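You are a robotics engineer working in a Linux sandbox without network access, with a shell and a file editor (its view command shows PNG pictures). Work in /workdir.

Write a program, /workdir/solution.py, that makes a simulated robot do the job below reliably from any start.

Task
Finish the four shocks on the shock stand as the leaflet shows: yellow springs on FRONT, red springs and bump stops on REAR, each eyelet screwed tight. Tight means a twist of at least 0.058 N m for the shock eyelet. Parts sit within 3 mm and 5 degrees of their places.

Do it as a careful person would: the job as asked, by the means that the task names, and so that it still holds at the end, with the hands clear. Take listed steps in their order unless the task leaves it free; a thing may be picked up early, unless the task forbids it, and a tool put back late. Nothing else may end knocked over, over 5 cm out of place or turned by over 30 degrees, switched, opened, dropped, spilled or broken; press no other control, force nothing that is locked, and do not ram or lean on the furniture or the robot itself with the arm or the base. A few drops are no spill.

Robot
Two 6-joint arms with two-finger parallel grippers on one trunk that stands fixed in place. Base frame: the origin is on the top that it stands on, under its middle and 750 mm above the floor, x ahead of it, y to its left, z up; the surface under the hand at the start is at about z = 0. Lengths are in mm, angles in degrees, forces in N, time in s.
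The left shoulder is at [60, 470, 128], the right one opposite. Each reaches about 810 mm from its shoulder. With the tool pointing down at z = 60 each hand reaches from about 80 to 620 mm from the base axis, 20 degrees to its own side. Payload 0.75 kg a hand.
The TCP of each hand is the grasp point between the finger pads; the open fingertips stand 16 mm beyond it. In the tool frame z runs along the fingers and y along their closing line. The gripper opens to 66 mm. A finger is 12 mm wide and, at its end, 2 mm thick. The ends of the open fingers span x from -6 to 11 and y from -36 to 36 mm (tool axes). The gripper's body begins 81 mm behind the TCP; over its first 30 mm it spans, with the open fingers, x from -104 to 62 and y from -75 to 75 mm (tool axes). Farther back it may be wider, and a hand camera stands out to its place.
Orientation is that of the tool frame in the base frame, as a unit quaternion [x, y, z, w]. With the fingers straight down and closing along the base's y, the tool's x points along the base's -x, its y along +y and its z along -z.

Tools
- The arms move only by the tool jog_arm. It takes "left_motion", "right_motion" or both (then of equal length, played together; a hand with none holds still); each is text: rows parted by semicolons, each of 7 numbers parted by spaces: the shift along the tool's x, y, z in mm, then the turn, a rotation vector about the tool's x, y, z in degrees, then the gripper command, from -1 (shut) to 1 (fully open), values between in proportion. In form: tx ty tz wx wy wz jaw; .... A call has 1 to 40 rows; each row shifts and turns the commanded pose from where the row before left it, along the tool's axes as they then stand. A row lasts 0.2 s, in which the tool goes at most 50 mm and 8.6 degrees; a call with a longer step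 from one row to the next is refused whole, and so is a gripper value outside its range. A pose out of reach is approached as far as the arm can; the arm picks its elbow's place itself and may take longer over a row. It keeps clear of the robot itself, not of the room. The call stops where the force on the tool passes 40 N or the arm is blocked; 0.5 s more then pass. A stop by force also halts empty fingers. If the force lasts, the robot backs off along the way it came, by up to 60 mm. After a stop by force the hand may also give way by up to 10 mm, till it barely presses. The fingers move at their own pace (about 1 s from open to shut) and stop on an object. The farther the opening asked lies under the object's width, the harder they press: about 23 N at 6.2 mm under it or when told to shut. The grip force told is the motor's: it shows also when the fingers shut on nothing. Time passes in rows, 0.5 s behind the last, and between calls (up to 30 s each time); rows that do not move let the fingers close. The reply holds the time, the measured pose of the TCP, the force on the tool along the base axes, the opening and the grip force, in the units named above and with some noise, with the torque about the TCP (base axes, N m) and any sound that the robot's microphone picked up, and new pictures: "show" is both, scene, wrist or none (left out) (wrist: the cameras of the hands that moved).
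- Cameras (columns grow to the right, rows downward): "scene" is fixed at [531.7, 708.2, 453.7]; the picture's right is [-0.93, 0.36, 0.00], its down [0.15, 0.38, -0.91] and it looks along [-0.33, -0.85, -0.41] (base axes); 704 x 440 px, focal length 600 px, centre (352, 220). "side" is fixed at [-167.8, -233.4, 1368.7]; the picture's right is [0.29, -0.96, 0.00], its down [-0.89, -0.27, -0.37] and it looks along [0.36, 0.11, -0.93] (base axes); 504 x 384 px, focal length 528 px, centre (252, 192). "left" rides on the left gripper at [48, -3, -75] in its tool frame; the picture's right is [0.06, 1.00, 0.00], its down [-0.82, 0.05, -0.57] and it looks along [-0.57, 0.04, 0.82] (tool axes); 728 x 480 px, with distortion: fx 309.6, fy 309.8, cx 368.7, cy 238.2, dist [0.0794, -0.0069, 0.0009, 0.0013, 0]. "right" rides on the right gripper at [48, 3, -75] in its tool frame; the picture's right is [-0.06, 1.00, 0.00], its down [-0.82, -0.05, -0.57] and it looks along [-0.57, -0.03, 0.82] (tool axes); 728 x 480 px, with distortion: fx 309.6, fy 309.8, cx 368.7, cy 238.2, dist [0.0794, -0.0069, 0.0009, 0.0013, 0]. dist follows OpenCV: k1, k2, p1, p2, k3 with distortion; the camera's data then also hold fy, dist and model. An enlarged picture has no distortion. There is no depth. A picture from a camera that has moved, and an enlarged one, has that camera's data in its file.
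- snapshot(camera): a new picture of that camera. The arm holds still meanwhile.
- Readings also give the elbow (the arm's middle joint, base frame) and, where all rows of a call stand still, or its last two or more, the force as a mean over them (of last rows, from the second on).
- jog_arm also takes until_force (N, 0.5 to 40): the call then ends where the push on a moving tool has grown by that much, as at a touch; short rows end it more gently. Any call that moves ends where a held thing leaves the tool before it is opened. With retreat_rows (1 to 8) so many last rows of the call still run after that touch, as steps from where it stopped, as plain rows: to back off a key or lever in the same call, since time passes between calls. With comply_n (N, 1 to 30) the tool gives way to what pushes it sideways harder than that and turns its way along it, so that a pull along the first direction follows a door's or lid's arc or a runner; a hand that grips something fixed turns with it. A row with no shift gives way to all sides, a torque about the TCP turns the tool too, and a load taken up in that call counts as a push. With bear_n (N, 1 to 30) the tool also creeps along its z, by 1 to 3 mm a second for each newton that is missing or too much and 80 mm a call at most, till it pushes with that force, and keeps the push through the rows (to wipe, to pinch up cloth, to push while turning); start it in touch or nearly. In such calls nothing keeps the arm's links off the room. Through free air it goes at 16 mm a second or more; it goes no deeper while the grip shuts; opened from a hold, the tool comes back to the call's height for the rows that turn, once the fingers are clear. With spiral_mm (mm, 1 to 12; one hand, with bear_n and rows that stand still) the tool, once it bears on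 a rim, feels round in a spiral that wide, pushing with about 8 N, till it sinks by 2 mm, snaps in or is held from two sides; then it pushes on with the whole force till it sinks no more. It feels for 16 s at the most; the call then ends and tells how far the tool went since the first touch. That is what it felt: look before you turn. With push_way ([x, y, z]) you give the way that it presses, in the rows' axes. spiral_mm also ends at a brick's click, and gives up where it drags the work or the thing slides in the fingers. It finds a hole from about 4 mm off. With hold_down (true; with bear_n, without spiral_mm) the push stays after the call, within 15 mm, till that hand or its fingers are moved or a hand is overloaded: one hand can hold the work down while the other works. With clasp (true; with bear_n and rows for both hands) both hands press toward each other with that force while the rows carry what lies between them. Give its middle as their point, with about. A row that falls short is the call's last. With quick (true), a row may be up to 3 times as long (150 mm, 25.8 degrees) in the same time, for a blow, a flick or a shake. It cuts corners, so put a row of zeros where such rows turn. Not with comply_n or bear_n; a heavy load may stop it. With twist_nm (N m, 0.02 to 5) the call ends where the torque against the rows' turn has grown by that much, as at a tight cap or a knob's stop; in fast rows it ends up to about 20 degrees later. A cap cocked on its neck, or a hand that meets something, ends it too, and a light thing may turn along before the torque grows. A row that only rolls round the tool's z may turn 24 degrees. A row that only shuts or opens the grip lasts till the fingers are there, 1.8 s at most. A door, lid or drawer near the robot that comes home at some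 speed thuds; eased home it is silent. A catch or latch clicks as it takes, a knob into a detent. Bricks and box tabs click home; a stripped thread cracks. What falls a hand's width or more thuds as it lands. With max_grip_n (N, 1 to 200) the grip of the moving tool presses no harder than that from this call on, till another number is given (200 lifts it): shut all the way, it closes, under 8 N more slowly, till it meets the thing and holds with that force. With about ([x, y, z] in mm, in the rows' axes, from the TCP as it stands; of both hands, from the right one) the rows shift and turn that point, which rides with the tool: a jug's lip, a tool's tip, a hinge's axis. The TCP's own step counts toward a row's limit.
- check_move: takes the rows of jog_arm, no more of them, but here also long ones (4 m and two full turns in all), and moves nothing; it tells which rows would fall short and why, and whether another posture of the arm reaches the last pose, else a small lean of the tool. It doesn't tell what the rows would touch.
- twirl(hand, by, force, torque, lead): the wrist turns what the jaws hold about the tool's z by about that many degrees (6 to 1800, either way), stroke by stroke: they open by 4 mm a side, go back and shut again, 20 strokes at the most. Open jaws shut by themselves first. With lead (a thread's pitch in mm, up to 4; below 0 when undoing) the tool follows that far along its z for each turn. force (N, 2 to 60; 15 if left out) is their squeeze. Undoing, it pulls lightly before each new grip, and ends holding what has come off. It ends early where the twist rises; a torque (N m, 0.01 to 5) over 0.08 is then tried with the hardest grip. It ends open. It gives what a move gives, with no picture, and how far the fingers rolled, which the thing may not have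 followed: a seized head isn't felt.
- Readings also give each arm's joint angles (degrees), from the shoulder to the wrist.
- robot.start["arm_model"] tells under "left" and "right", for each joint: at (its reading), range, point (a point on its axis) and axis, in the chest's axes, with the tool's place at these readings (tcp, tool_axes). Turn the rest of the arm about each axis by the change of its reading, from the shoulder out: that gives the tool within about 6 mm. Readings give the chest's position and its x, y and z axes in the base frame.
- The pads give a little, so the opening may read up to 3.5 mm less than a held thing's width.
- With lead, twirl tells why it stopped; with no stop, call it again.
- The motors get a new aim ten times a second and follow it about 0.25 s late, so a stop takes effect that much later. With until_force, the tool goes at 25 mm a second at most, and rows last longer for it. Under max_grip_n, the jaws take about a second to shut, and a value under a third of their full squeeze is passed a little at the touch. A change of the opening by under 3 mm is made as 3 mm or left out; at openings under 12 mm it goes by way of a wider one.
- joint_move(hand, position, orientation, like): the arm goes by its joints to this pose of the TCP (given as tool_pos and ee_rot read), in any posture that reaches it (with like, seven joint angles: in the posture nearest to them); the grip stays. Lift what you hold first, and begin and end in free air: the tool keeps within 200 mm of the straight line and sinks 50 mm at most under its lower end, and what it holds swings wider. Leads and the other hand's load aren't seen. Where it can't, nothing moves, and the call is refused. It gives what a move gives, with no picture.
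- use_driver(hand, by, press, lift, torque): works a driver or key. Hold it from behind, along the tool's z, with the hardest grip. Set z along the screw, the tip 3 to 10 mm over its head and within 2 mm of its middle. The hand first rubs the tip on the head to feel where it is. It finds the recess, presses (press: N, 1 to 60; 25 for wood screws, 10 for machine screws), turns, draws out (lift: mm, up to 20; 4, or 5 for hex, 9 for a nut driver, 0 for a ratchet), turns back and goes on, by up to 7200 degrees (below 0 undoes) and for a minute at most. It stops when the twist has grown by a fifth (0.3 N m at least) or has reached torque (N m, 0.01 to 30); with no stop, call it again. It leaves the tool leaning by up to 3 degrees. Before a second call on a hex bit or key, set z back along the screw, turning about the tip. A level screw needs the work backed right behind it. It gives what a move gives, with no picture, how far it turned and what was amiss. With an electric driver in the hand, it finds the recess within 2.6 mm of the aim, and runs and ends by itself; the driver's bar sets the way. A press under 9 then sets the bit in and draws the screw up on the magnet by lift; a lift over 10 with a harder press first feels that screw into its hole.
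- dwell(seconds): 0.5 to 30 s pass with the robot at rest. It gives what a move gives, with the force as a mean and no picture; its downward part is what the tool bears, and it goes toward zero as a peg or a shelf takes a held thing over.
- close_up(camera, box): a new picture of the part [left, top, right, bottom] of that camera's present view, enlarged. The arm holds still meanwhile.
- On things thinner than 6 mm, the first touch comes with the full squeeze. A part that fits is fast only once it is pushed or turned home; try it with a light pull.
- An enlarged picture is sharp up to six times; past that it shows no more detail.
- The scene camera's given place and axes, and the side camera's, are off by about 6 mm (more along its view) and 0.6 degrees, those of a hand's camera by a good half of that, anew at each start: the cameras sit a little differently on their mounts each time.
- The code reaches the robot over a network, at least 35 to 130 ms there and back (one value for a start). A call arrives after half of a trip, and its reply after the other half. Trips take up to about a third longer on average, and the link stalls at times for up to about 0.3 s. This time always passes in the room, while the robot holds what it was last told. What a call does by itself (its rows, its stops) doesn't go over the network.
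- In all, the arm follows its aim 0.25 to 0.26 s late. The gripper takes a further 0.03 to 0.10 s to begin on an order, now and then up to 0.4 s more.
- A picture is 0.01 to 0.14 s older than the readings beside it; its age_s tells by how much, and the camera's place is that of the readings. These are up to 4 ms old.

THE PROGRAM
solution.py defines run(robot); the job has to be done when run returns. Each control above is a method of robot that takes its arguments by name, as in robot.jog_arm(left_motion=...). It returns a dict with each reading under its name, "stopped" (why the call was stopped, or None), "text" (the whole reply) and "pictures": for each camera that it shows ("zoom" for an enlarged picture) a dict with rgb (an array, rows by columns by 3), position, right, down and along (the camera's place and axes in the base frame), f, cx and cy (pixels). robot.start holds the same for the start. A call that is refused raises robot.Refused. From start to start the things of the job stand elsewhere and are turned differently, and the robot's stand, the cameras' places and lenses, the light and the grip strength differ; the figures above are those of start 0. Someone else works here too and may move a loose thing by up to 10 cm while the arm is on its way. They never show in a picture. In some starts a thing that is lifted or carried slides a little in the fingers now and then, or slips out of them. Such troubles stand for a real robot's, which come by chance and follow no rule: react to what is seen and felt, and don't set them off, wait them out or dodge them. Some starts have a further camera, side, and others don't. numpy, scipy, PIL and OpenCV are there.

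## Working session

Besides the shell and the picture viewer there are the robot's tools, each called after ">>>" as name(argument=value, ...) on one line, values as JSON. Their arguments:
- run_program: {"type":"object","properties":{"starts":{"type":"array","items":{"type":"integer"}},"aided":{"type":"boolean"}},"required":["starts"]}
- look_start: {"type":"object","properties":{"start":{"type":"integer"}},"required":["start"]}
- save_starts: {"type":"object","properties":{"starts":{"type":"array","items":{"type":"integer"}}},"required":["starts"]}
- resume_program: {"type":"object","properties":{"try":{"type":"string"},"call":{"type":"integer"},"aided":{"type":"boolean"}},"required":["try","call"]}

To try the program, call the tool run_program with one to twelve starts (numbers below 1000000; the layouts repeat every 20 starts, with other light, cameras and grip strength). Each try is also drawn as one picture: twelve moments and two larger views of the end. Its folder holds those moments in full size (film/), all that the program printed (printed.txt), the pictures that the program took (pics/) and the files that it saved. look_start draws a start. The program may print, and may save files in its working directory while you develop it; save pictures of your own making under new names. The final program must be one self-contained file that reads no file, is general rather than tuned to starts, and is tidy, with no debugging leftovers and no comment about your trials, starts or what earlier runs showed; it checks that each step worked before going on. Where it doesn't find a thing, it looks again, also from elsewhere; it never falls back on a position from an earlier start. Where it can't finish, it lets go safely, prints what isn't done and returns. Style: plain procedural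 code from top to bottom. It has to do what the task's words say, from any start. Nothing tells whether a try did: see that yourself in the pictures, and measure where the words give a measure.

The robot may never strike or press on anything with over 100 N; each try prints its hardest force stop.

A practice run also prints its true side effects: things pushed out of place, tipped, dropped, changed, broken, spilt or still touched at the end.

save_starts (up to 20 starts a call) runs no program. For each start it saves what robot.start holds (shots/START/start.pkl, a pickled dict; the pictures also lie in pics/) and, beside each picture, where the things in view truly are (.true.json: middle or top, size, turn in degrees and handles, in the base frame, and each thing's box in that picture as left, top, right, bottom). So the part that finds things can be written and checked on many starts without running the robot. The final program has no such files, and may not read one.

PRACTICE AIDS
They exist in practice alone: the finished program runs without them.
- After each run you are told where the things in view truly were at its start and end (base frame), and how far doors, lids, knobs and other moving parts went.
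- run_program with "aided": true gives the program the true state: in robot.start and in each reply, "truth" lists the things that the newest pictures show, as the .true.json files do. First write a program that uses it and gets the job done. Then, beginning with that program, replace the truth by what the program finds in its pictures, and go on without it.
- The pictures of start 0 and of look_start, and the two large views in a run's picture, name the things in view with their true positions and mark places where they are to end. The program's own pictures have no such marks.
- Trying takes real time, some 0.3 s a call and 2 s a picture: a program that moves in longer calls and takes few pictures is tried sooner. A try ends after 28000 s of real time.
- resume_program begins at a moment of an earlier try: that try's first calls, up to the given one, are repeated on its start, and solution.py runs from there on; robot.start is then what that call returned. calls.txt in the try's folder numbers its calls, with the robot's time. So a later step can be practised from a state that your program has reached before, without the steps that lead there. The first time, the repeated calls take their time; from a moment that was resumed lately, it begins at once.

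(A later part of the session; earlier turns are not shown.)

>>> run_program(starts=[1000,1001,1002,1003,1004,1005,1006,1007,1008,1009,1010,1011], aided=false)

```text
start 1000: the program ran to its end; ended at 1721 s after 886 calls; force stops 0; side effects: none; picture: runs/050_start1000/film.png
truly, at the start (base frame, mm): preload collar middle [323.0, 152.0, 21.0], turned -65.0 degrees; short spring middle [430.0, 143.0, 47.0], turned -90.0 degrees; spring cup middle [465.0, 4.0, 22.0], turned -97.0 degrees; preload collar middle [512.0, -398.0, 5.0], turned 167.0 degrees; short spring middle [437.0, -215.0, 47.0], turned -131.0 degrees; spring cup middle [379.0, -405.0, 6.0], turned 147.0 degrees; preload collar middle [384.0, 96.0, 21.0], turned -44.0 degrees; long spring middle [430.0, 85.0, 54.0], turned -90.0 degrees; spring cup middle [213.0, 78.0, 22.0], turned -136.0 degrees; bump stop middle [448.0, 203.0, 22.0], turned -176.0 degrees; preload collar middle [176.0, -328.0, 5.0], turned -117.0 degrees; long spring middle [430.0, -293.0, 54.0], turned -90.0 degrees; spring cup middle [343.0, -254.0, 22.0], turned 84.0 degrees; bump stop middle [430.0, -351.0, 22.0], turned -90.0 degrees; shock eyelet middle [270.0, 201.0, 30.0], turned -90.0 degrees; shock eyelet middle [270.0, -351.0, 30.0], turned -90.0 degrees
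truly, at the end (base frame, mm): preload collar middle [350.0, 9.0, 50.0], turned -19.0 degrees; short spring middle [350.0, 9.0, 86.0], turned -91.0 degrees; spring cup middle [350.0, -47.0, 120.0], turned -69.0 degrees; preload collar middle [351.0, -159.0, 50.0], turned -90.0 degrees; short spring middle [351.0, -47.0, 86.0], turned -116.0 degrees; spring cup middle [350.0, -159.0, 134.0], turned -77.0 degrees; preload collar middle [351.0, -47.0, 50.0], turned -29.0 degrees; long spring middle [350.0, -103.0, 93.0], turned -61.0 degrees; spring cup middle [350.0, 9.0, 120.0], turned -77.0 degrees; bump stop middle [351.0, -103.0, 108.0], turned 104.0 degrees; preload collar middle [350.0, -103.0, 50.0], turned -43.0 degrees; long spring middle [350.0, -160.0, 93.0], turned -76.0 degrees; spring cup middle [351.0, -103.0, 134.0], turned 82.0 degrees; bump stop middle [351.0, -159.0, 108.0], turned -72.0 degrees; shock eyelet middle [350.0, -47.0, 140.0], turned -90.0 degrees; shock eyelet middle [350.0, -159.0, 154.0], turned 91.0 degrees
The eyelet of the outer REAR shock is tight at 0.15 N m.
The eyelet of the inner REAR shock is tight at 0.17 N m.
The eyelet of the inner FRONT shock is tight at 0.13 N m.
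The eyelet of the outer FRONT shock is tight at 0.17 N m.
All four shocks are finished.

start 1001: the program ran to its end; ended at 2106 s after 1043 calls; force stops 0; side effects: none; picture: runs/050_start1001/film.png
truly, at the start (base frame, mm): preload collar middle [231.0, 224.0, 21.0], turned 145.0 degrees; short spring middle [430.0, 243.0, 47.0], turned -90.0 degrees; spring cup middle [237.0, -43.0, 22.0], turned -75.0 degrees; preload collar middle [286.0, -170.0, 21.0], turned 25.0 degrees; short spring middle [430.0, -135.0, 47.0], turned -90.0 degrees; spring cup middle [177.0, -112.0, 6.0], turned 143.0 degrees; preload collar middle [221.0, 45.0, 21.0], turned 100.0 degrees; long spring middle [408.0, 190.0, 54.0], turned -179.0 degrees; spring cup middle [253.0, 120.0, 22.0], turned 106.0 degrees; bump stop middle [430.0, 301.0, 22.0], turned -90.0 degrees; preload collar middle [207.0, -300.0, 5.0], turned -68.0 degrees; long spring middle [415.0, -176.0, 54.0], turned 122.0 degrees; spring cup middle [322.0, -282.0, 22.0], turned 21.0 degrees; bump stop middle [430.0, -251.0, 22.0], turned -90.0 degrees; shock eyelet middle [291.0, 306.0, 21.0], turned 30.0 degrees; shock eyelet middle [270.0, -251.0, 30.0], turned -90.0 degrees
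truly, at the end (base frame, mm): preload collar middle [350.0, 108.0, 50.0], turned 158.0 degrees; short spring middle [350.0, 109.0, 86.0], turned -166.0 degrees; spring cup middle [351.0, 52.0, 120.0], turned 19.0 degrees; preload collar middle [351.0, -4.0, 50.0], turned 24.0 degrees; short spring middle [350.0, 52.0, 86.0], turned 59.0 degrees; spring cup middle [351.0, -4.0, 134.0], turned 22.0 degrees; preload collar middle [351.0, 52.0, 50.0], turned 99.0 degrees; long spring middle [351.0, -4.0, 93.0], turned 150.0 degrees; spring cup middle [351.0, 108.0, 120.0], turned -107.0 degrees; bump stop middle [351.0, -4.0, 108.0], turned -83.0 degrees; preload collar middle [351.0, -60.0, 50.0], turned 79.0 degrees; long spring middle [351.0, -60.0, 93.0], turned 136.0 degrees; spring cup middle [351.0, -60.0, 134.0], turned 19.0 degrees; bump stop middle [351.0, -60.0, 108.0], turned -67.0 degrees; shock eyelet middle [351.0, 108.0, 140.0], turned 91.0 degrees; shock eyelet middle [351.0, -60.0, 154.0], turned -85.0 degrees
Mishap: the fingers closed without the cup.
The eyelet of the outer REAR shock is tight at 0.08 N m.
The eyelet of the inner REAR shock is tight at 0.19 N m.
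The eyelet of the inner FRONT shock is tight at 0.15 N m.
The eyelet of the outer FRONT shock is tight at 0.17 N m.
All four shocks are finished.

start 1002: the program ran to its end; ended at 1987 s after 1001 calls; force stops 0; side effects: none; picture: runs/050_start1002/film.png
truly, at the start (base frame, mm): preload collar middle [212.0, 250.0, 5.0], turned -68.0 degrees; short spring middle [430.0, 143.0, 47.0], turned -90.0 degrees; spring cup middle [282.0, -174.0, 22.0], turned -98.0 degrees; preload collar middle [434.0, -425.0, 5.0], turned 14.0 degrees; short spring middle [417.0, -253.0, 47.0], turned 87.0 degrees; spring cup middle [323.0, -290.0, 22.0], turned 38.0 degrees; preload collar middle [171.0, 147.0, 5.0], turned 130.0 degrees; long spring middle [430.0, 85.0, 54.0], turned -90.0 degrees; spring cup middle [480.0, 36.0, 22.0], turned 87.0 degrees; bump stop middle [430.0, 201.0, 22.0], turned -90.0 degrees; preload collar middle [242.0, -266.0, 21.0], turned -172.0 degrees; long spring middle [430.0, -293.0, 54.0], turned -90.0 degrees; spring cup middle [501.0, -353.0, 10.0], turned 19.0 degrees; bump stop middle [430.0, -351.0, 22.0], turned -90.0 degrees; shock eyelet middle [270.0, 201.0, 30.0], turned -90.0 degrees; shock eyelet middle [270.0, -351.0, 30.0], turned -90.0 degrees
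truly, at the end (base frame, mm): preload collar middle [351.0, 9.0, 50.0], turned 80.0 degrees; short spring middle [350.0, 9.0, 86.0], turned -91.0 degrees; spring cup middle [351.0, -47.0, 120.0], turned 157.0 degrees; preload collar middle [351.0, -159.0, 50.0], turned 149.0 degrees; short spring middle [351.0, -47.0, 86.0], turned -34.0 degrees; spring cup middle [351.0, -103.0, 134.0], turned 82.0 degrees; preload collar middle [351.0, -47.0, 50.0], turned -80.0 degrees; long spring middle [351.0, -103.0, 93.0], turned -76.0 degrees; spring cup middle [351.0, 9.0, 120.0], turned 99.0 degrees; bump stop middle [351.0, -103.0, 108.0], turned -54.0 degrees; preload collar middle [351.0, -103.0, 50.0], turned -20.0 degrees; long spring middle [351.0, -159.0, 93.0], turned -76.0 degrees; spring cup middle [351.0, -159.0, 134.0], turned 137.0 degrees; bump stop middle [351.0, -159.0, 108.0], turned -136.0 degrees; shock eyelet middle [351.0, 9.0, 140.0], turned -96.0 degrees; shock eyelet middle [351.0, -159.0, 154.0], turned 90.0 degrees
Mishap: the collar is no longer where it was.
The eyelet of the outer REAR shock is tight at 0.15 N m.
The eyelet of the inner REAR shock is tight at 0.15 N m.
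The eyelet of the inner FRONT shock is tight at 0.11 N m.
The eyelet of the outer FRONT shock is tight at 0.14 N m.
All four shocks are finished.

start 1003: the program ran to its end; ended at 1716 s after 891 calls; force stops 0; side effects: none; picture: runs/050_start1003/film.png
truly, at the start (base frame, mm): preload collar middle [301.0, 266.0, 21.0], turned 169.0 degrees; short spring middle [430.0, 243.0, 47.0], turned -90.0 degrees; spring cup middle [197.0, 260.0, 6.0], turned 13.0 degrees; preload collar middle [250.0, -188.0, 21.0], turned 78.0 degrees; short spring middle [430.0, -135.0, 47.0], turned -90.0 degrees; spring cup middle [391.0, -320.0, 6.0], turned -54.0 degrees; preload collar middle [260.0, 51.0, 21.0], turned -153.0 degrees; long spring middle [430.0, 185.0, 54.0], turned -90.0 degrees; spring cup middle [251.0, 255.0, 22.0], turned 140.0 degrees; bump stop middle [414.0, 282.0, 22.0], turned -108.0 degrees; preload collar middle [343.0, -311.0, 5.0], turned 25.0 degrees; long spring middle [430.0, -193.0, 54.0], turned -90.0 degrees; spring cup middle [223.0, -298.0, 6.0], turned -152.0 degrees; bump stop middle [430.0, -251.0, 22.0], turned -90.0 degrees; shock eyelet middle [270.0, 301.0, 30.0], turned -90.0 degrees; shock eyelet middle [270.0, -251.0, 30.0], turned -90.0 degrees
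truly, at the end (base frame, mm): preload collar middle [351.0, 109.0, 50.0], turned 122.0 degrees; short spring middle [351.0, 108.0, 86.0], turned -106.0 degrees; spring cup middle [351.0, 109.0, 120.0], turned -34.0 degrees; preload collar middle [351.0, -3.0, 50.0], turned 74.0 degrees; short spring middle [350.0, 53.0, 86.0], turned -93.0 degrees; spring cup middle [350.0, -59.0, 134.0], turned 97.0 degrees; preload collar middle [351.0, 53.0, 50.0], turned -98.0 degrees; long spring middle [351.0, -3.0, 93.0], turned -136.0 degrees; spring cup middle [350.0, 53.0, 120.0], turned -177.0 degrees; bump stop middle [351.0, -3.0, 108.0], turned -79.0 degrees; preload collar middle [351.0, -59.0, 50.0], turned 174.0 degrees; long spring middle [350.0, -60.0, 93.0], turned -77.0 degrees; spring cup middle [351.0, -3.0, 134.0], turned -4.0 degrees; bump stop middle [351.0, -59.0, 108.0], turned -124.0 degrees; shock eyelet middle [351.0, 53.0, 140.0], turned -89.0 degrees; shock eyelet middle [351.0, -59.0, 154.0], turned -92.0 degrees
The eyelet of the outer REAR shock is tight at 0.11 N m.
The eyelet of the inner REAR shock is tight at 0.10 N m.
The eyelet of the inner FRONT shock is tight at 0.12 N m.
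The eyelet of the outer FRONT shock is tight at 0.12 N m.
All four shocks are finished.

start 1004: the program ran to its end; ended at 1941 s after 970 calls; force stops 0; side effects: none; picture: runs/050_start1004/film.png
truly, at the start (base frame, mm): preload collar middle [193.0, 261.0, 5.0], turned -114.0 degrees; short spring middle [439.0, 263.0, 47.0], turned 60.0 degrees; spring cup middle [419.0, 366.0, 6.0], turned 81.0 degrees; preload collar middle [530.0, -239.0, 5.0], turned -170.0 degrees; short spring middle [430.0, -135.0, 47.0], turned -90.0 degrees; spring cup middle [381.0, -337.0, 6.0], turned -8.0 degrees; preload collar middle [198.0, 334.0, 12.0], turned -98.0 degrees; long spring middle [430.0, 185.0, 54.0], turned -90.0 degrees; spring cup middle [237.0, 129.0, 22.0], turned -113.0 degrees; bump stop middle [430.0, 301.0, 22.0], turned -90.0 degrees; preload collar middle [507.0, -289.0, 5.0], turned -24.0 degrees; long spring middle [430.0, -193.0, 54.0], turned -90.0 degrees; spring cup middle [305.0, -223.0, 22.0], turned -155.0 degrees; shock eyelet middle [270.0, 301.0, 30.0], turned -90.0 degrees; shock eyelet middle [266.0, -265.0, 21.0], turned 31.0 degrees; shock eyelet middle [350.0, 301.0, 30.0], turned -90.0 degrees
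truly, at the end (base frame, mm): preload collar middle [350.0, 54.0, 50.0], turned 6.0 degrees; short spring middle [350.0, 110.0, 86.0], turned -16.0 degrees; spring cup middle [350.0, 110.0, 120.0], turned -70.0 degrees; preload collar middle [350.0, -3.0, 50.0], turned -110.0 degrees; short spring middle [350.0, 54.0, 86.0], turned -16.0 degrees; spring cup middle [349.0, -58.0, 134.0], turned 139.0 degrees; preload collar middle [350.0, 110.0, 50.0], turned -90.0 degrees; long spring middle [349.0, -3.0, 93.0], turned -121.0 degrees; spring cup middle [350.0, 54.0, 120.0], turned -85.0 degrees; bump stop middle [349.0, -2.0, 108.0], turned -81.0 degrees; preload collar middle [349.0, -58.0, 50.0], turned -84.0 degrees; long spring middle [350.0, -58.0, 93.0], turned -62.0 degrees; spring cup middle [350.0, -2.0, 134.0], turned -142.0 degrees; bump stop middle [349.0, -58.0, 108.0], turned -21.0 degrees; shock eyelet middle [350.0, 54.0, 140.0], turned -90.0 degrees; shock eyelet middle [350.0, -58.0, 154.0], turned 95.0 degrees
The eyelet of the outer REAR shock is tight at 0.16 N m.
The eyelet of the inner REAR shock is tight at 0.14 N m.
The eyelet of the inner FRONT shock is tight at 0.12 N m.
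The eyelet of the outer FRONT shock is tight at 0.15 N m.
All four shocks are finished.

start 1005: the program ran to its end; ended at 2187 s after 1089 calls; force stops 0; side effects: none; picture: runs/050_start1005/film.png
truly, at the start (base frame, mm): preload collar middle [196.0, 151.0, 5.0], turned -46.0 degrees; short spring middle [442.0, 163.0, 47.0], turned -43.0 degrees; spring cup middle [245.0, 39.0, 22.0], turned 126.0 degrees; preload collar middle [500.0, -340.0, 13.0], turned -146.0 degrees; short spring middle [430.0, -235.0, 47.0], turned -90.0 degrees; spring cup middle [443.0, -409.0, 6.0], turned -105.0 degrees; preload collar middle [235.0, -98.0, 21.0], turned -147.0 degrees; long spring middle [430.0, 85.0, 54.0], turned -90.0 degrees; spring cup middle [322.0, 244.0, 13.0], turned 5.0 degrees; bump stop middle [430.0, 201.0, 22.0], turned -90.0 degrees; preload collar middle [374.0, -435.0, 5.0], turned -167.0 degrees; long spring middle [430.0, -293.0, 54.0], turned -90.0 degrees; spring cup middle [282.0, -427.0, 6.0], turned -159.0 degrees; bump stop middle [446.0, -344.0, 22.0], turned 115.0 degrees; shock eyelet middle [280.0, 215.0, 21.0], turned -37.0 degrees; shock eyelet middle [270.0, -351.0, 30.0], turned -90.0 degrees
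truly, at the end (base frame, mm): preload collar middle [351.0, 9.0, 50.0], turned 59.0 degrees; short spring middle [351.0, 9.0, 86.0], turned 15.0 degrees; spring cup middle [350.0, -47.0, 120.0], turned 50.0 degrees; preload collar middle [350.0, -102.0, 50.0], turned -164.0 degrees; short spring middle [351.0, -47.0, 86.0], turned -91.0 degrees; spring cup middle [351.0, -103.0, 134.0], turned 68.0 degrees; preload collar middle [350.0, -47.0, 50.0], turned -164.0 degrees; long spring middle [351.0, -103.0, 93.0], turned -76.0 degrees; spring cup middle [351.0, 9.0, 120.0], turned -166.0 degrees; bump stop middle [351.0, -103.0, 108.0], turned -82.0 degrees; preload collar middle [350.0, -158.0, 50.0], turned -30.0 degrees; long spring middle [350.0, -159.0, 93.0], turned -76.0 degrees; spring cup middle [350.0, -159.0, 134.0], turned 3.0 degrees; bump stop middle [351.0, -159.0, 108.0], turned 123.0 degrees; shock eyelet middle [351.0, 9.0, 140.0], turned 99.0 degrees; shock eyelet middle [350.0, -159.0, 154.0], turned 78.0 degrees
Mishap: the eyelet is no longer where it was.
The eyelet of the outer REAR shock is tight at 0.18 N m.
The eyelet of the inner REAR shock is tight at 0.16 N m.
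The eyelet of the inner FRONT shock is tight at 0.14 N m.
The eyelet of the outer FRONT shock is tight at 0.12 N m.
All four shocks are finished.

start 1006: the program ran to its end; ended at 2203 s after 1082 calls; force stops 0; side effects: none; picture: runs/050_start1006/film.png
truly, at the start (base frame, mm): preload collar middle [189.0, 288.0, 5.0], turned 58.0 degrees; short spring middle [430.0, 193.0, 47.0], turned -90.0 degrees; spring cup middle [264.0, 62.0, 22.0], turned -107.0 degrees; preload collar middle [336.0, -179.0, 21.0], turned -21.0 degrees; short spring middle [413.0, -199.0, 47.0], turned 57.0 degrees; spring cup middle [288.0, -377.0, 6.0], turned 11.0 degrees; preload collar middle [266.0, -80.0, 21.0], turned 56.0 degrees; long spring middle [430.0, 135.0, 54.0], turned -90.0 degrees; spring cup middle [285.0, -32.0, 22.0], turned 7.0 degrees; bump stop middle [430.0, 251.0, 22.0], turned -90.0 degrees; preload collar middle [201.0, -295.0, 13.0], turned 171.0 degrees; long spring middle [430.0, -243.0, 54.0], turned -90.0 degrees; spring cup middle [465.0, -371.0, 6.0], turned -124.0 degrees; bump stop middle [430.0, -301.0, 22.0], turned -90.0 degrees; shock eyelet middle [270.0, 251.0, 30.0], turned -90.0 degrees; shock eyelet middle [254.0, -318.0, 21.0], turned 179.0 degrees
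truly, at the end (base frame, mm): preload collar middle [351.0, 58.0, 50.0], turned 178.0 degrees; short spring middle [350.0, 58.0, 86.0], turned -76.0 degrees; spring cup middle [351.0, 3.0, 120.0], turned 163.0 degrees; preload collar middle [351.0, -53.0, 50.0], turned 82.0 degrees; short spring middle [351.0, 3.0, 86.0], turned 149.0 degrees; spring cup middle [350.0, 58.0, 120.0], turned -5.0 degrees; preload collar middle [351.0, 3.0, 50.0], turned 41.0 degrees; long spring middle [351.0, -53.0, 93.0], turned -76.0 degrees; spring cup middle [351.0, -53.0, 134.0], turned 34.0 degrees; bump stop middle [351.0, -54.0, 108.0], turned -72.0 degrees; preload collar middle [351.0, -109.0, 50.0], turned 64.0 degrees; long spring middle [351.0, -109.0, 93.0], turned -76.0 degrees; spring cup middle [351.0, -109.0, 134.0], turned 24.0 degrees; bump stop middle [351.0, -109.0, 108.0], turned -64.0 degrees; shock eyelet middle [351.0, 3.0, 140.0], turned -102.0 degrees; shock eyelet middle [351.0, -109.0, 154.0], turned 89.0 degrees
Mishap: the right arm was stopped: stopped in row 10 (right hand): the held thing left the tool; the commanded pose is now the measured one.
The eyelet of the outer REAR shock is tight at 0.14 N m.
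The eyelet of the inner REAR shock is tight at 0.12 N m.
The eyelet of the inner FRONT shock is tight at 0.13 N m.
The eyelet of the outer FRONT shock is tight at 0.14 N m.
All four shocks are finished.

start 1007: the program ran to its end; ended at 1869 s after 935 calls; force stops 0; side effects: none; picture: runs/050_start1007/film.png
truly, at the start (base frame, mm): preload collar middle [227.0, 97.0, 21.0], turned 24.0 degrees; short spring middle [430.0, 165.0, 47.0], turned -93.0 degrees; spring cup middle [410.0, -59.0, 22.0], turned -171.0 degrees; preload collar middle [359.0, -376.0, 21.0], turned -129.0 degrees; short spring middle [430.0, -235.0, 47.0], turned -90.0 degrees; spring cup middle [221.0, -334.0, 22.0], turned 108.0 degrees; preload collar middle [199.0, 149.0, 12.0], turned 104.0 degrees; long spring middle [416.0, 67.0, 54.0], turned -40.0 degrees; spring cup middle [344.0, 98.0, 22.0], turned -94.0 degrees; bump stop middle [430.0, 201.0, 22.0], turned -90.0 degrees; preload collar middle [502.0, -327.0, 12.0], turned -132.0 degrees; long spring middle [430.0, -293.0, 54.0], turned -90.0 degrees; spring cup middle [202.0, -267.0, 12.0], turned -39.0 degrees; bump stop middle [430.0, -351.0, 22.0], turned -90.0 degrees; shock eyelet middle [270.0, 201.0, 30.0], turned -90.0 degrees; shock eyelet middle [270.0, -351.0, 30.0], turned -90.0 degrees
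truly, at the end (base frame, mm): preload collar middle [349.0, -46.0, 50.0], turned 100.0 degrees; short spring middle [350.0, 10.0, 86.0], turned -65.0 degrees; spring cup middle [349.0, -47.0, 120.0], turned -126.0 degrees; preload collar middle [349.0, -158.0, 50.0], turned 171.0 degrees; short spring middle [349.0, -46.0, 86.0], turned -92.0 degrees; spring cup middle [349.0, -158.0, 134.0], turned 2.0 degrees; preload collar middle [349.0, 10.0, 50.0], turned -165.0 degrees; long spring middle [350.0, -102.0, 93.0], turned -27.0 degrees; spring cup middle [350.0, 10.0, 120.0], turned -111.0 degrees; bump stop middle [349.0, -102.0, 108.0], turned -37.0 degrees; preload collar middle [349.0, -102.0, 50.0], turned -137.0 degrees; long spring middle [349.0, -158.0, 93.0], turned -76.0 degrees; spring cup middle [350.0, -102.0, 134.0], turned -79.0 degrees; bump stop middle [349.0, -158.0, 108.0], turned -61.0 degrees; shock eyelet middle [350.0, -46.0, 140.0], turned -90.0 degrees; shock eyelet middle [350.0, -158.0, 154.0], turned -89.0 degrees
The eyelet of the outer REAR shock is tight at 0.16 N m.
The eyelet of the inner REAR shock is tight at 0.17 N m.
The eyelet of the inner FRONT shock is tight at 0.10 N m.
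The eyelet of the outer FRONT shock is tight at 0.16 N m.
All four shocks are finished.

start 1008: the program ran to its end; ended at 1702 s after 901 calls; force stops 0; side effects: none; picture: runs/050_start1008/film.png
truly, at the start (base frame, mm): preload collar middle [180.0, 263.0, 5.0], turned -38.0 degrees; short spring middle [426.0, 266.0, 47.0], turned 61.0 degrees; spring cup middle [418.0, 34.0, 22.0], turned -77.0 degrees; preload collar middle [234.0, -342.0, 5.0], turned 155.0 degrees; short spring middle [430.0, -135.0, 47.0], turned -90.0 degrees; spring cup middle [470.0, -279.0, 22.0], turned -117.0 degrees; preload collar middle [425.0, 93.0, 21.0], turned 4.0 degrees; long spring middle [430.0, 185.0, 54.0], turned -90.0 degrees; spring cup middle [479.0, 177.0, 22.0], turned -109.0 degrees; bump stop middle [430.0, 301.0, 22.0], turned -90.0 degrees; preload collar middle [202.0, -113.0, 13.0], turned -90.0 degrees; long spring middle [430.0, -193.0, 54.0], turned -90.0 degrees; spring cup middle [314.0, -323.0, 6.0], turned -98.0 degrees; bump stop middle [430.0, -251.0, 22.0], turned -90.0 degrees; shock eyelet middle [270.0, 301.0, 30.0], turned -90.0 degrees; shock eyelet middle [270.0, -251.0, 30.0], turned -90.0 degrees
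truly, at the end (base frame, mm): preload collar middle [350.0, 109.0, 50.0], turned 81.0 degrees; short spring middle [351.0, 108.0, 86.0], turned 134.0 degrees; spring cup middle [350.0, 53.0, 120.0], turned -17.0 degrees; preload collar middle [350.0, -59.0, 50.0], turned -13.0 degrees; short spring middle [350.0, 53.0, 86.0], turned -91.0 degrees; spring cup middle [350.0, -3.0, 134.0], turned -56.0 degrees; preload collar middle [351.0, 53.0, 50.0], turned -89.0 degrees; long spring middle [351.0, -4.0, 93.0], turned -136.0 degrees; spring cup middle [351.0, 109.0, 120.0], turned -94.0 degrees; bump stop middle [351.0, -3.0, 108.0], turned -58.0 degrees; preload collar middle [350.0, -3.0, 50.0], turned 91.0 degrees; long spring middle [350.0, -59.0, 93.0], turned -76.0 degrees; spring cup middle [350.0, -59.0, 134.0], turned 51.0 degrees; bump stop middle [350.0, -59.0, 108.0], turned -54.0 degrees; shock eyelet middle [350.0, 53.0, 140.0], turned -87.0 degrees; shock eyelet middle [350.0, -59.0, 154.0], turned -105.0 degrees
The eyelet of the outer REAR shock is tight at 0.16 N m.
The eyelet of the inner REAR shock is tight at 0.11 N m.
The eyelet of the inner FRONT shock is tight at 0.13 N m.
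The eyelet of the outer FRONT shock is tight at 0.12 N m.
All four shocks are finished.

start 1009: the program ran to its end; ended at 1726 s after 891 calls; force stops 0; side effects: none; picture: runs/050_start1009/film.png
truly, at the start (base frame, mm): preload collar middle [355.0, 249.0, 21.0], turned 3.0 degrees; short spring middle [447.0, 256.0, 47.0], turned -104.0 degrees; spring cup middle [226.0, 138.0, 22.0], turned 105.0 degrees; preload collar middle [511.0, -241.0, 5.0], turned -79.0 degrees; short spring middle [430.0, -135.0, 47.0], turned -90.0 degrees; spring cup middle [201.0, -296.0, 6.0], turned 166.0 degrees; preload collar middle [254.0, -47.0, 21.0], turned 162.0 degrees; long spring middle [430.0, 185.0, 54.0], turned -90.0 degrees; spring cup middle [414.0, 0.0, 22.0], turned -28.0 degrees; bump stop middle [430.0, 301.0, 22.0], turned -90.0 degrees; preload collar middle [476.0, -308.0, 5.0], turned -30.0 degrees; long spring middle [430.0, -193.0, 54.0], turned -90.0 degrees; spring cup middle [396.0, -304.0, 6.0], turned -162.0 degrees; bump stop middle [430.0, -251.0, 22.0], turned -90.0 degrees; shock eyelet middle [270.0, 301.0, 30.0], turned -90.0 degrees; shock eyelet middle [270.0, -251.0, 30.0], turned -90.0 degrees
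truly, at the end (base frame, mm): preload collar middle [351.0, 109.0, 50.0], turned 18.0 degrees; short spring middle [351.0, 108.0, 86.0], turned 180.0 degrees; spring cup middle [351.0, 108.0, 120.0], turned 133.0 degrees; preload collar middle [351.0, -3.0, 50.0], turned -17.0 degrees; short spring middle [350.0, 52.0, 86.0], turned -91.0 degrees; spring cup middle [351.0, -3.0, 134.0], turned -33.0 degrees; preload collar middle [351.0, 53.0, 50.0], turned -106.0 degrees; long spring middle [350.0, -3.0, 93.0], turned -107.0 degrees; spring cup middle [351.0, 53.0, 120.0], turned -59.0 degrees; bump stop middle [351.0, -3.0, 108.0], turned -80.0 degrees; preload collar middle [351.0, -59.0, 50.0], turned 119.0 degrees; long spring middle [350.0, -59.0, 93.0], turned -61.0 degrees; spring cup middle [351.0, -59.0, 134.0], turned 152.0 degrees; bump stop middle [351.0, -60.0, 108.0], turned -73.0 degrees; shock eyelet middle [351.0, 53.0, 140.0], turned -87.0 degrees; shock eyelet middle [351.0, -59.0, 154.0], turned -89.0 degrees
Mishap: the fingers did not get down round the cup.
The eyelet of the outer REAR shock is tight at 0.13 N m.
The eyelet of the inner REAR shock is tight at 0.14 N m.
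The eyelet of the inner FRONT shock is tight at 0.13 N m.
The eyelet of the outer FRONT shock is tight at 0.12 N m.
All four shocks are finished.

start 1010: the program ran to its end; ended at 1876 s after 973 calls; force stops 0; side effects: none; picture: runs/050_start1010/film.png
truly, at the start (base frame, mm): preload collar middle [182.0, -75.0, 5.0], turned 124.0 degrees; short spring middle [430.0, 243.0, 47.0], turned -90.0 degrees; spring cup middle [197.0, -7.0, 6.0], turned -21.0 degrees; preload collar middle [346.0, -300.0, 5.0], turned -59.0 degrees; short spring middle [430.0, -135.0, 47.0], turned -90.0 degrees; spring cup middle [176.0, -159.0, 6.0], turned -31.0 degrees; preload collar middle [266.0, -43.0, 21.0], turned 92.0 degrees; long spring middle [430.0, 185.0, 54.0], turned -90.0 degrees; spring cup middle [232.0, 138.0, 22.0], turned 107.0 degrees; bump stop middle [430.0, 301.0, 22.0], turned -90.0 degrees; preload collar middle [279.0, -131.0, 21.0], turned -154.0 degrees; long spring middle [430.0, -193.0, 54.0], turned -90.0 degrees; spring cup middle [485.0, -254.0, 22.0], turned -163.0 degrees; bump stop middle [429.0, -269.0, 22.0], turned -115.0 degrees; shock eyelet middle [270.0, 301.0, 30.0], turned -90.0 degrees; shock eyelet middle [270.0, -251.0, 30.0], turned -90.0 degrees
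truly, at the end (base frame, mm): preload collar middle [350.0, 53.0, 50.0], turned -103.0 degrees; short spring middle [350.0, 109.0, 86.0], turned -61.0 degrees; spring cup middle [350.0, 53.0, 120.0], turned -82.0 degrees; preload collar middle [350.0, -59.0, 50.0], turned -90.0 degrees; short spring middle [350.0, 53.0, 86.0], turned -92.0 degrees; spring cup middle [350.0, -3.0, 134.0], turned -154.0 degrees; preload collar middle [350.0, 109.0, 50.0], turned -163.0 degrees; long spring middle [350.0, -3.0, 93.0], turned -130.0 degrees; spring cup middle [350.0, 109.0, 120.0], turned 115.0 degrees; bump stop middle [350.0, -3.0, 108.0], turned -82.0 degrees; preload collar middle [350.0, -3.0, 50.0], turned 173.0 degrees; long spring middle [350.0, -59.0, 93.0], turned -76.0 degrees; spring cup middle [350.0, -59.0, 134.0], turned -134.0 degrees; bump stop middle [350.0, -59.0, 108.0], turned -143.0 degrees; shock eyelet middle [350.0, 53.0, 140.0], turned -88.0 degrees; shock eyelet middle [350.0, -59.0, 154.0], turned -105.0 degrees
Mishap: the cup is no longer where it was.
The eyelet of the outer REAR shock is tight at 0.18 N m.
The eyelet of the inner REAR shock is tight at 0.18 N m.
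The eyelet of the inner FRONT shock is tight at 0.12 N m.
The eyelet of the outer FRONT shock is tight at 0.17 N m.
All four shocks are finished.

start 1011: the program ran to its end; ended at 1830 s after 917 calls; force stops 0; side effects: none; picture: runs/050_start1011/film.png
truly, at the start (base frame, mm): preload collar middle [178.0, 149.0, 5.0], turned -11.0 degrees; short spring middle [430.0, 243.0, 47.0], turned -90.0 degrees; spring cup middle [449.0, -80.0, 22.0], turned 12.0 degrees; preload collar middle [371.0, -318.0, 5.0], turned -56.0 degrees; short spring middle [430.0, -160.0, 47.0], turned -21.0 degrees; spring cup middle [222.0, -259.0, 22.0], turned -80.0 degrees; preload collar middle [171.0, 235.0, 5.0], turned -38.0 degrees; long spring middle [430.0, 185.0, 54.0], turned -90.0 degrees; spring cup middle [414.0, 49.0, 22.0], turned 139.0 degrees; bump stop middle [430.0, 301.0, 22.0], turned -90.0 degrees; preload collar middle [518.0, -299.0, 5.0], turned -63.0 degrees; long spring middle [435.0, -214.0, 54.0], turned 96.0 degrees; spring cup middle [255.0, -135.0, 22.0], turned -179.0 degrees; bump stop middle [430.0, -251.0, 22.0], turned -90.0 degrees; shock eyelet middle [261.0, 317.0, 21.0], turned 160.0 degrees; shock eyelet middle [270.0, -251.0, 30.0], turned -90.0 degrees
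truly, at the end (base frame, mm): preload collar middle [350.0, 53.0, 50.0], turned 108.0 degrees; short spring middle [351.0, 108.0, 86.0], turned -61.0 degrees; spring cup middle [350.0, 52.0, 120.0], turned -1.0 degrees; preload collar middle [350.0, -59.0, 50.0], turned 76.0 degrees; short spring middle [351.0, 52.0, 86.0], turned 138.0 degrees; spring cup middle [350.0, -59.0, 134.0], turned -109.0 degrees; preload collar middle [351.0, 109.0, 50.0], turned -24.0 degrees; long spring middle [350.0, -3.0, 93.0], turned -135.0 degrees; spring cup middle [350.0, 109.0, 120.0], turned -137.0 degrees; bump stop middle [350.0, -4.0, 108.0], turned -80.0 degrees; preload collar middle [350.0, -3.0, 50.0], turned -5.0 degrees; long spring middle [349.0, -59.0, 93.0], turned 125.0 degrees; spring cup middle [350.0, -3.0, 134.0], turned 150.0 degrees; bump stop middle [350.0, -59.0, 108.0], turned -100.0 degrees; shock eyelet middle [350.0, 109.0, 140.0], turned -89.0 degrees; shock eyelet middle [350.0, -59.0, 154.0], turned -90.0 degrees
Mishap: the cup is no longer where it was.
The eyelet of the outer REAR shock is tight at 0.11 N m.
The eyelet of the inner REAR shock is tight at 0.14 N m.
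The eyelet of the inner FRONT shock is tight at 0.12 N m.
The eyelet of the outer FRONT shock is tight at 0.13 N m.
All four shocks are finished.
```

```bash
cd /workdir; ls runs/050_start1000 runs/050_start1000/film; python3 - <<'E'
from PIL import Image
import glob
im=Image.open('/workdir/runs/050_start1000/film.png'); print(im.size)
for f in sorted(glob.glob('/workdir/runs/050_start1000/film/*')): 
    try: print(f, Image.open(f).size)
    except Exception as e: print(f)
E
cat dev/t60.py
```

```text
runs/050_start1000:
calls.txt
film
film.png
pics
printed.txt
solution.py

runs/050_start1000/film:
00_0s.png
01_49s.png
02_104s.png
03_207s.png
04_299s.png
05_413s.png
06_575s.png
07_790s.png
08_1030s.png
09_1273s.png
10_1488s.png
11_1721s.png
(1280, 1000)
/workdir/runs/050_start1000/film/00_0s.png (640, 400)
/workdir/runs/050_start1000/film/01_49s.png (640, 400)
/workdir/runs/050_start1000/film/02_104s.png (640, 400)
/workdir/runs/050_start1000/film/03_207s.png (640, 400)
/workdir/runs/050_start1000/film/04_299s.png (640, 400)
/workdir/runs/050_start1000/film/05_413s.png (640, 400)
/workdir/runs/050_start1000/film/06_575s.png (640, 400)
/workdir/runs/050_start1000/film/07_790s.png (640, 400)
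/workdir/runs/050_start1000/film/08_1030s.png (640, 400)
/workdir/runs/050_start1000/film/09_1273s.png (640, 400)
/workdir/runs/050_start1000/film/10_1488s.png (640, 400)
/workdir/runs/050_start1000/film/11_1721s.png (640, 400)
import glob,re,sys,numpy as np
def nums(l): return [float(x) for x in re.findall(r'-?\d+\.\d+',l)]
for d in sorted(sum([glob.glob('runs/%s_start*'%r) for r in sys.argv[1:]],[])):
    L=open(d+'/log.txt').read().splitlines(); cur=None
    for l in L:
        w=l.split()
        if len(w)<3: continue
        if w[2]=='mount' and w[3]=='eyelet': cur=dict(myaw=nums(l)[1],S=[],on=[],depth=[],sinks=0)
        if cur is None: continue
        if w[2]=='depth': cur['depth'].append(nums(l)[0])
        if w[2]=='sink' and 'ring' not in cur: cur['sinks']+=1
        if w[2]=='on' and w[4]=='eyelet':
            n=nums(l); cur['on'].append((n[2],n[5]))
            if 'done' in cur:
                S=cur['S']; 
                tail=' '.join('%4.0f:%.2f'%(-s[-1],s[4]) for s in S if s[0]>1441)
                print(d[5:].replace('_start',' '),cur['hand'][0],'lean %.0f'%cur['lean'],'dep',' '.join('%.1f'%x for x in cur['depth']),'z %.1f yaw %.0f'%cur['on'][-2],'z0 %4.1f z1 %4.1f'%(S[0][7],S[1][7]),'end %5.1f z %.1f |'%(cur['on'][-1][1]-90,cur['on'][-1][0]),tail); cur=None; continue
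        if w[2]=='ring': cur['ring']=1; cur['hand']=w[3]; cur['lean']=nums(l)[1]
        if w[2]=='screw': cur['S'].append(nums(l))
        if w[2]=='tight': cur['done']=1
```

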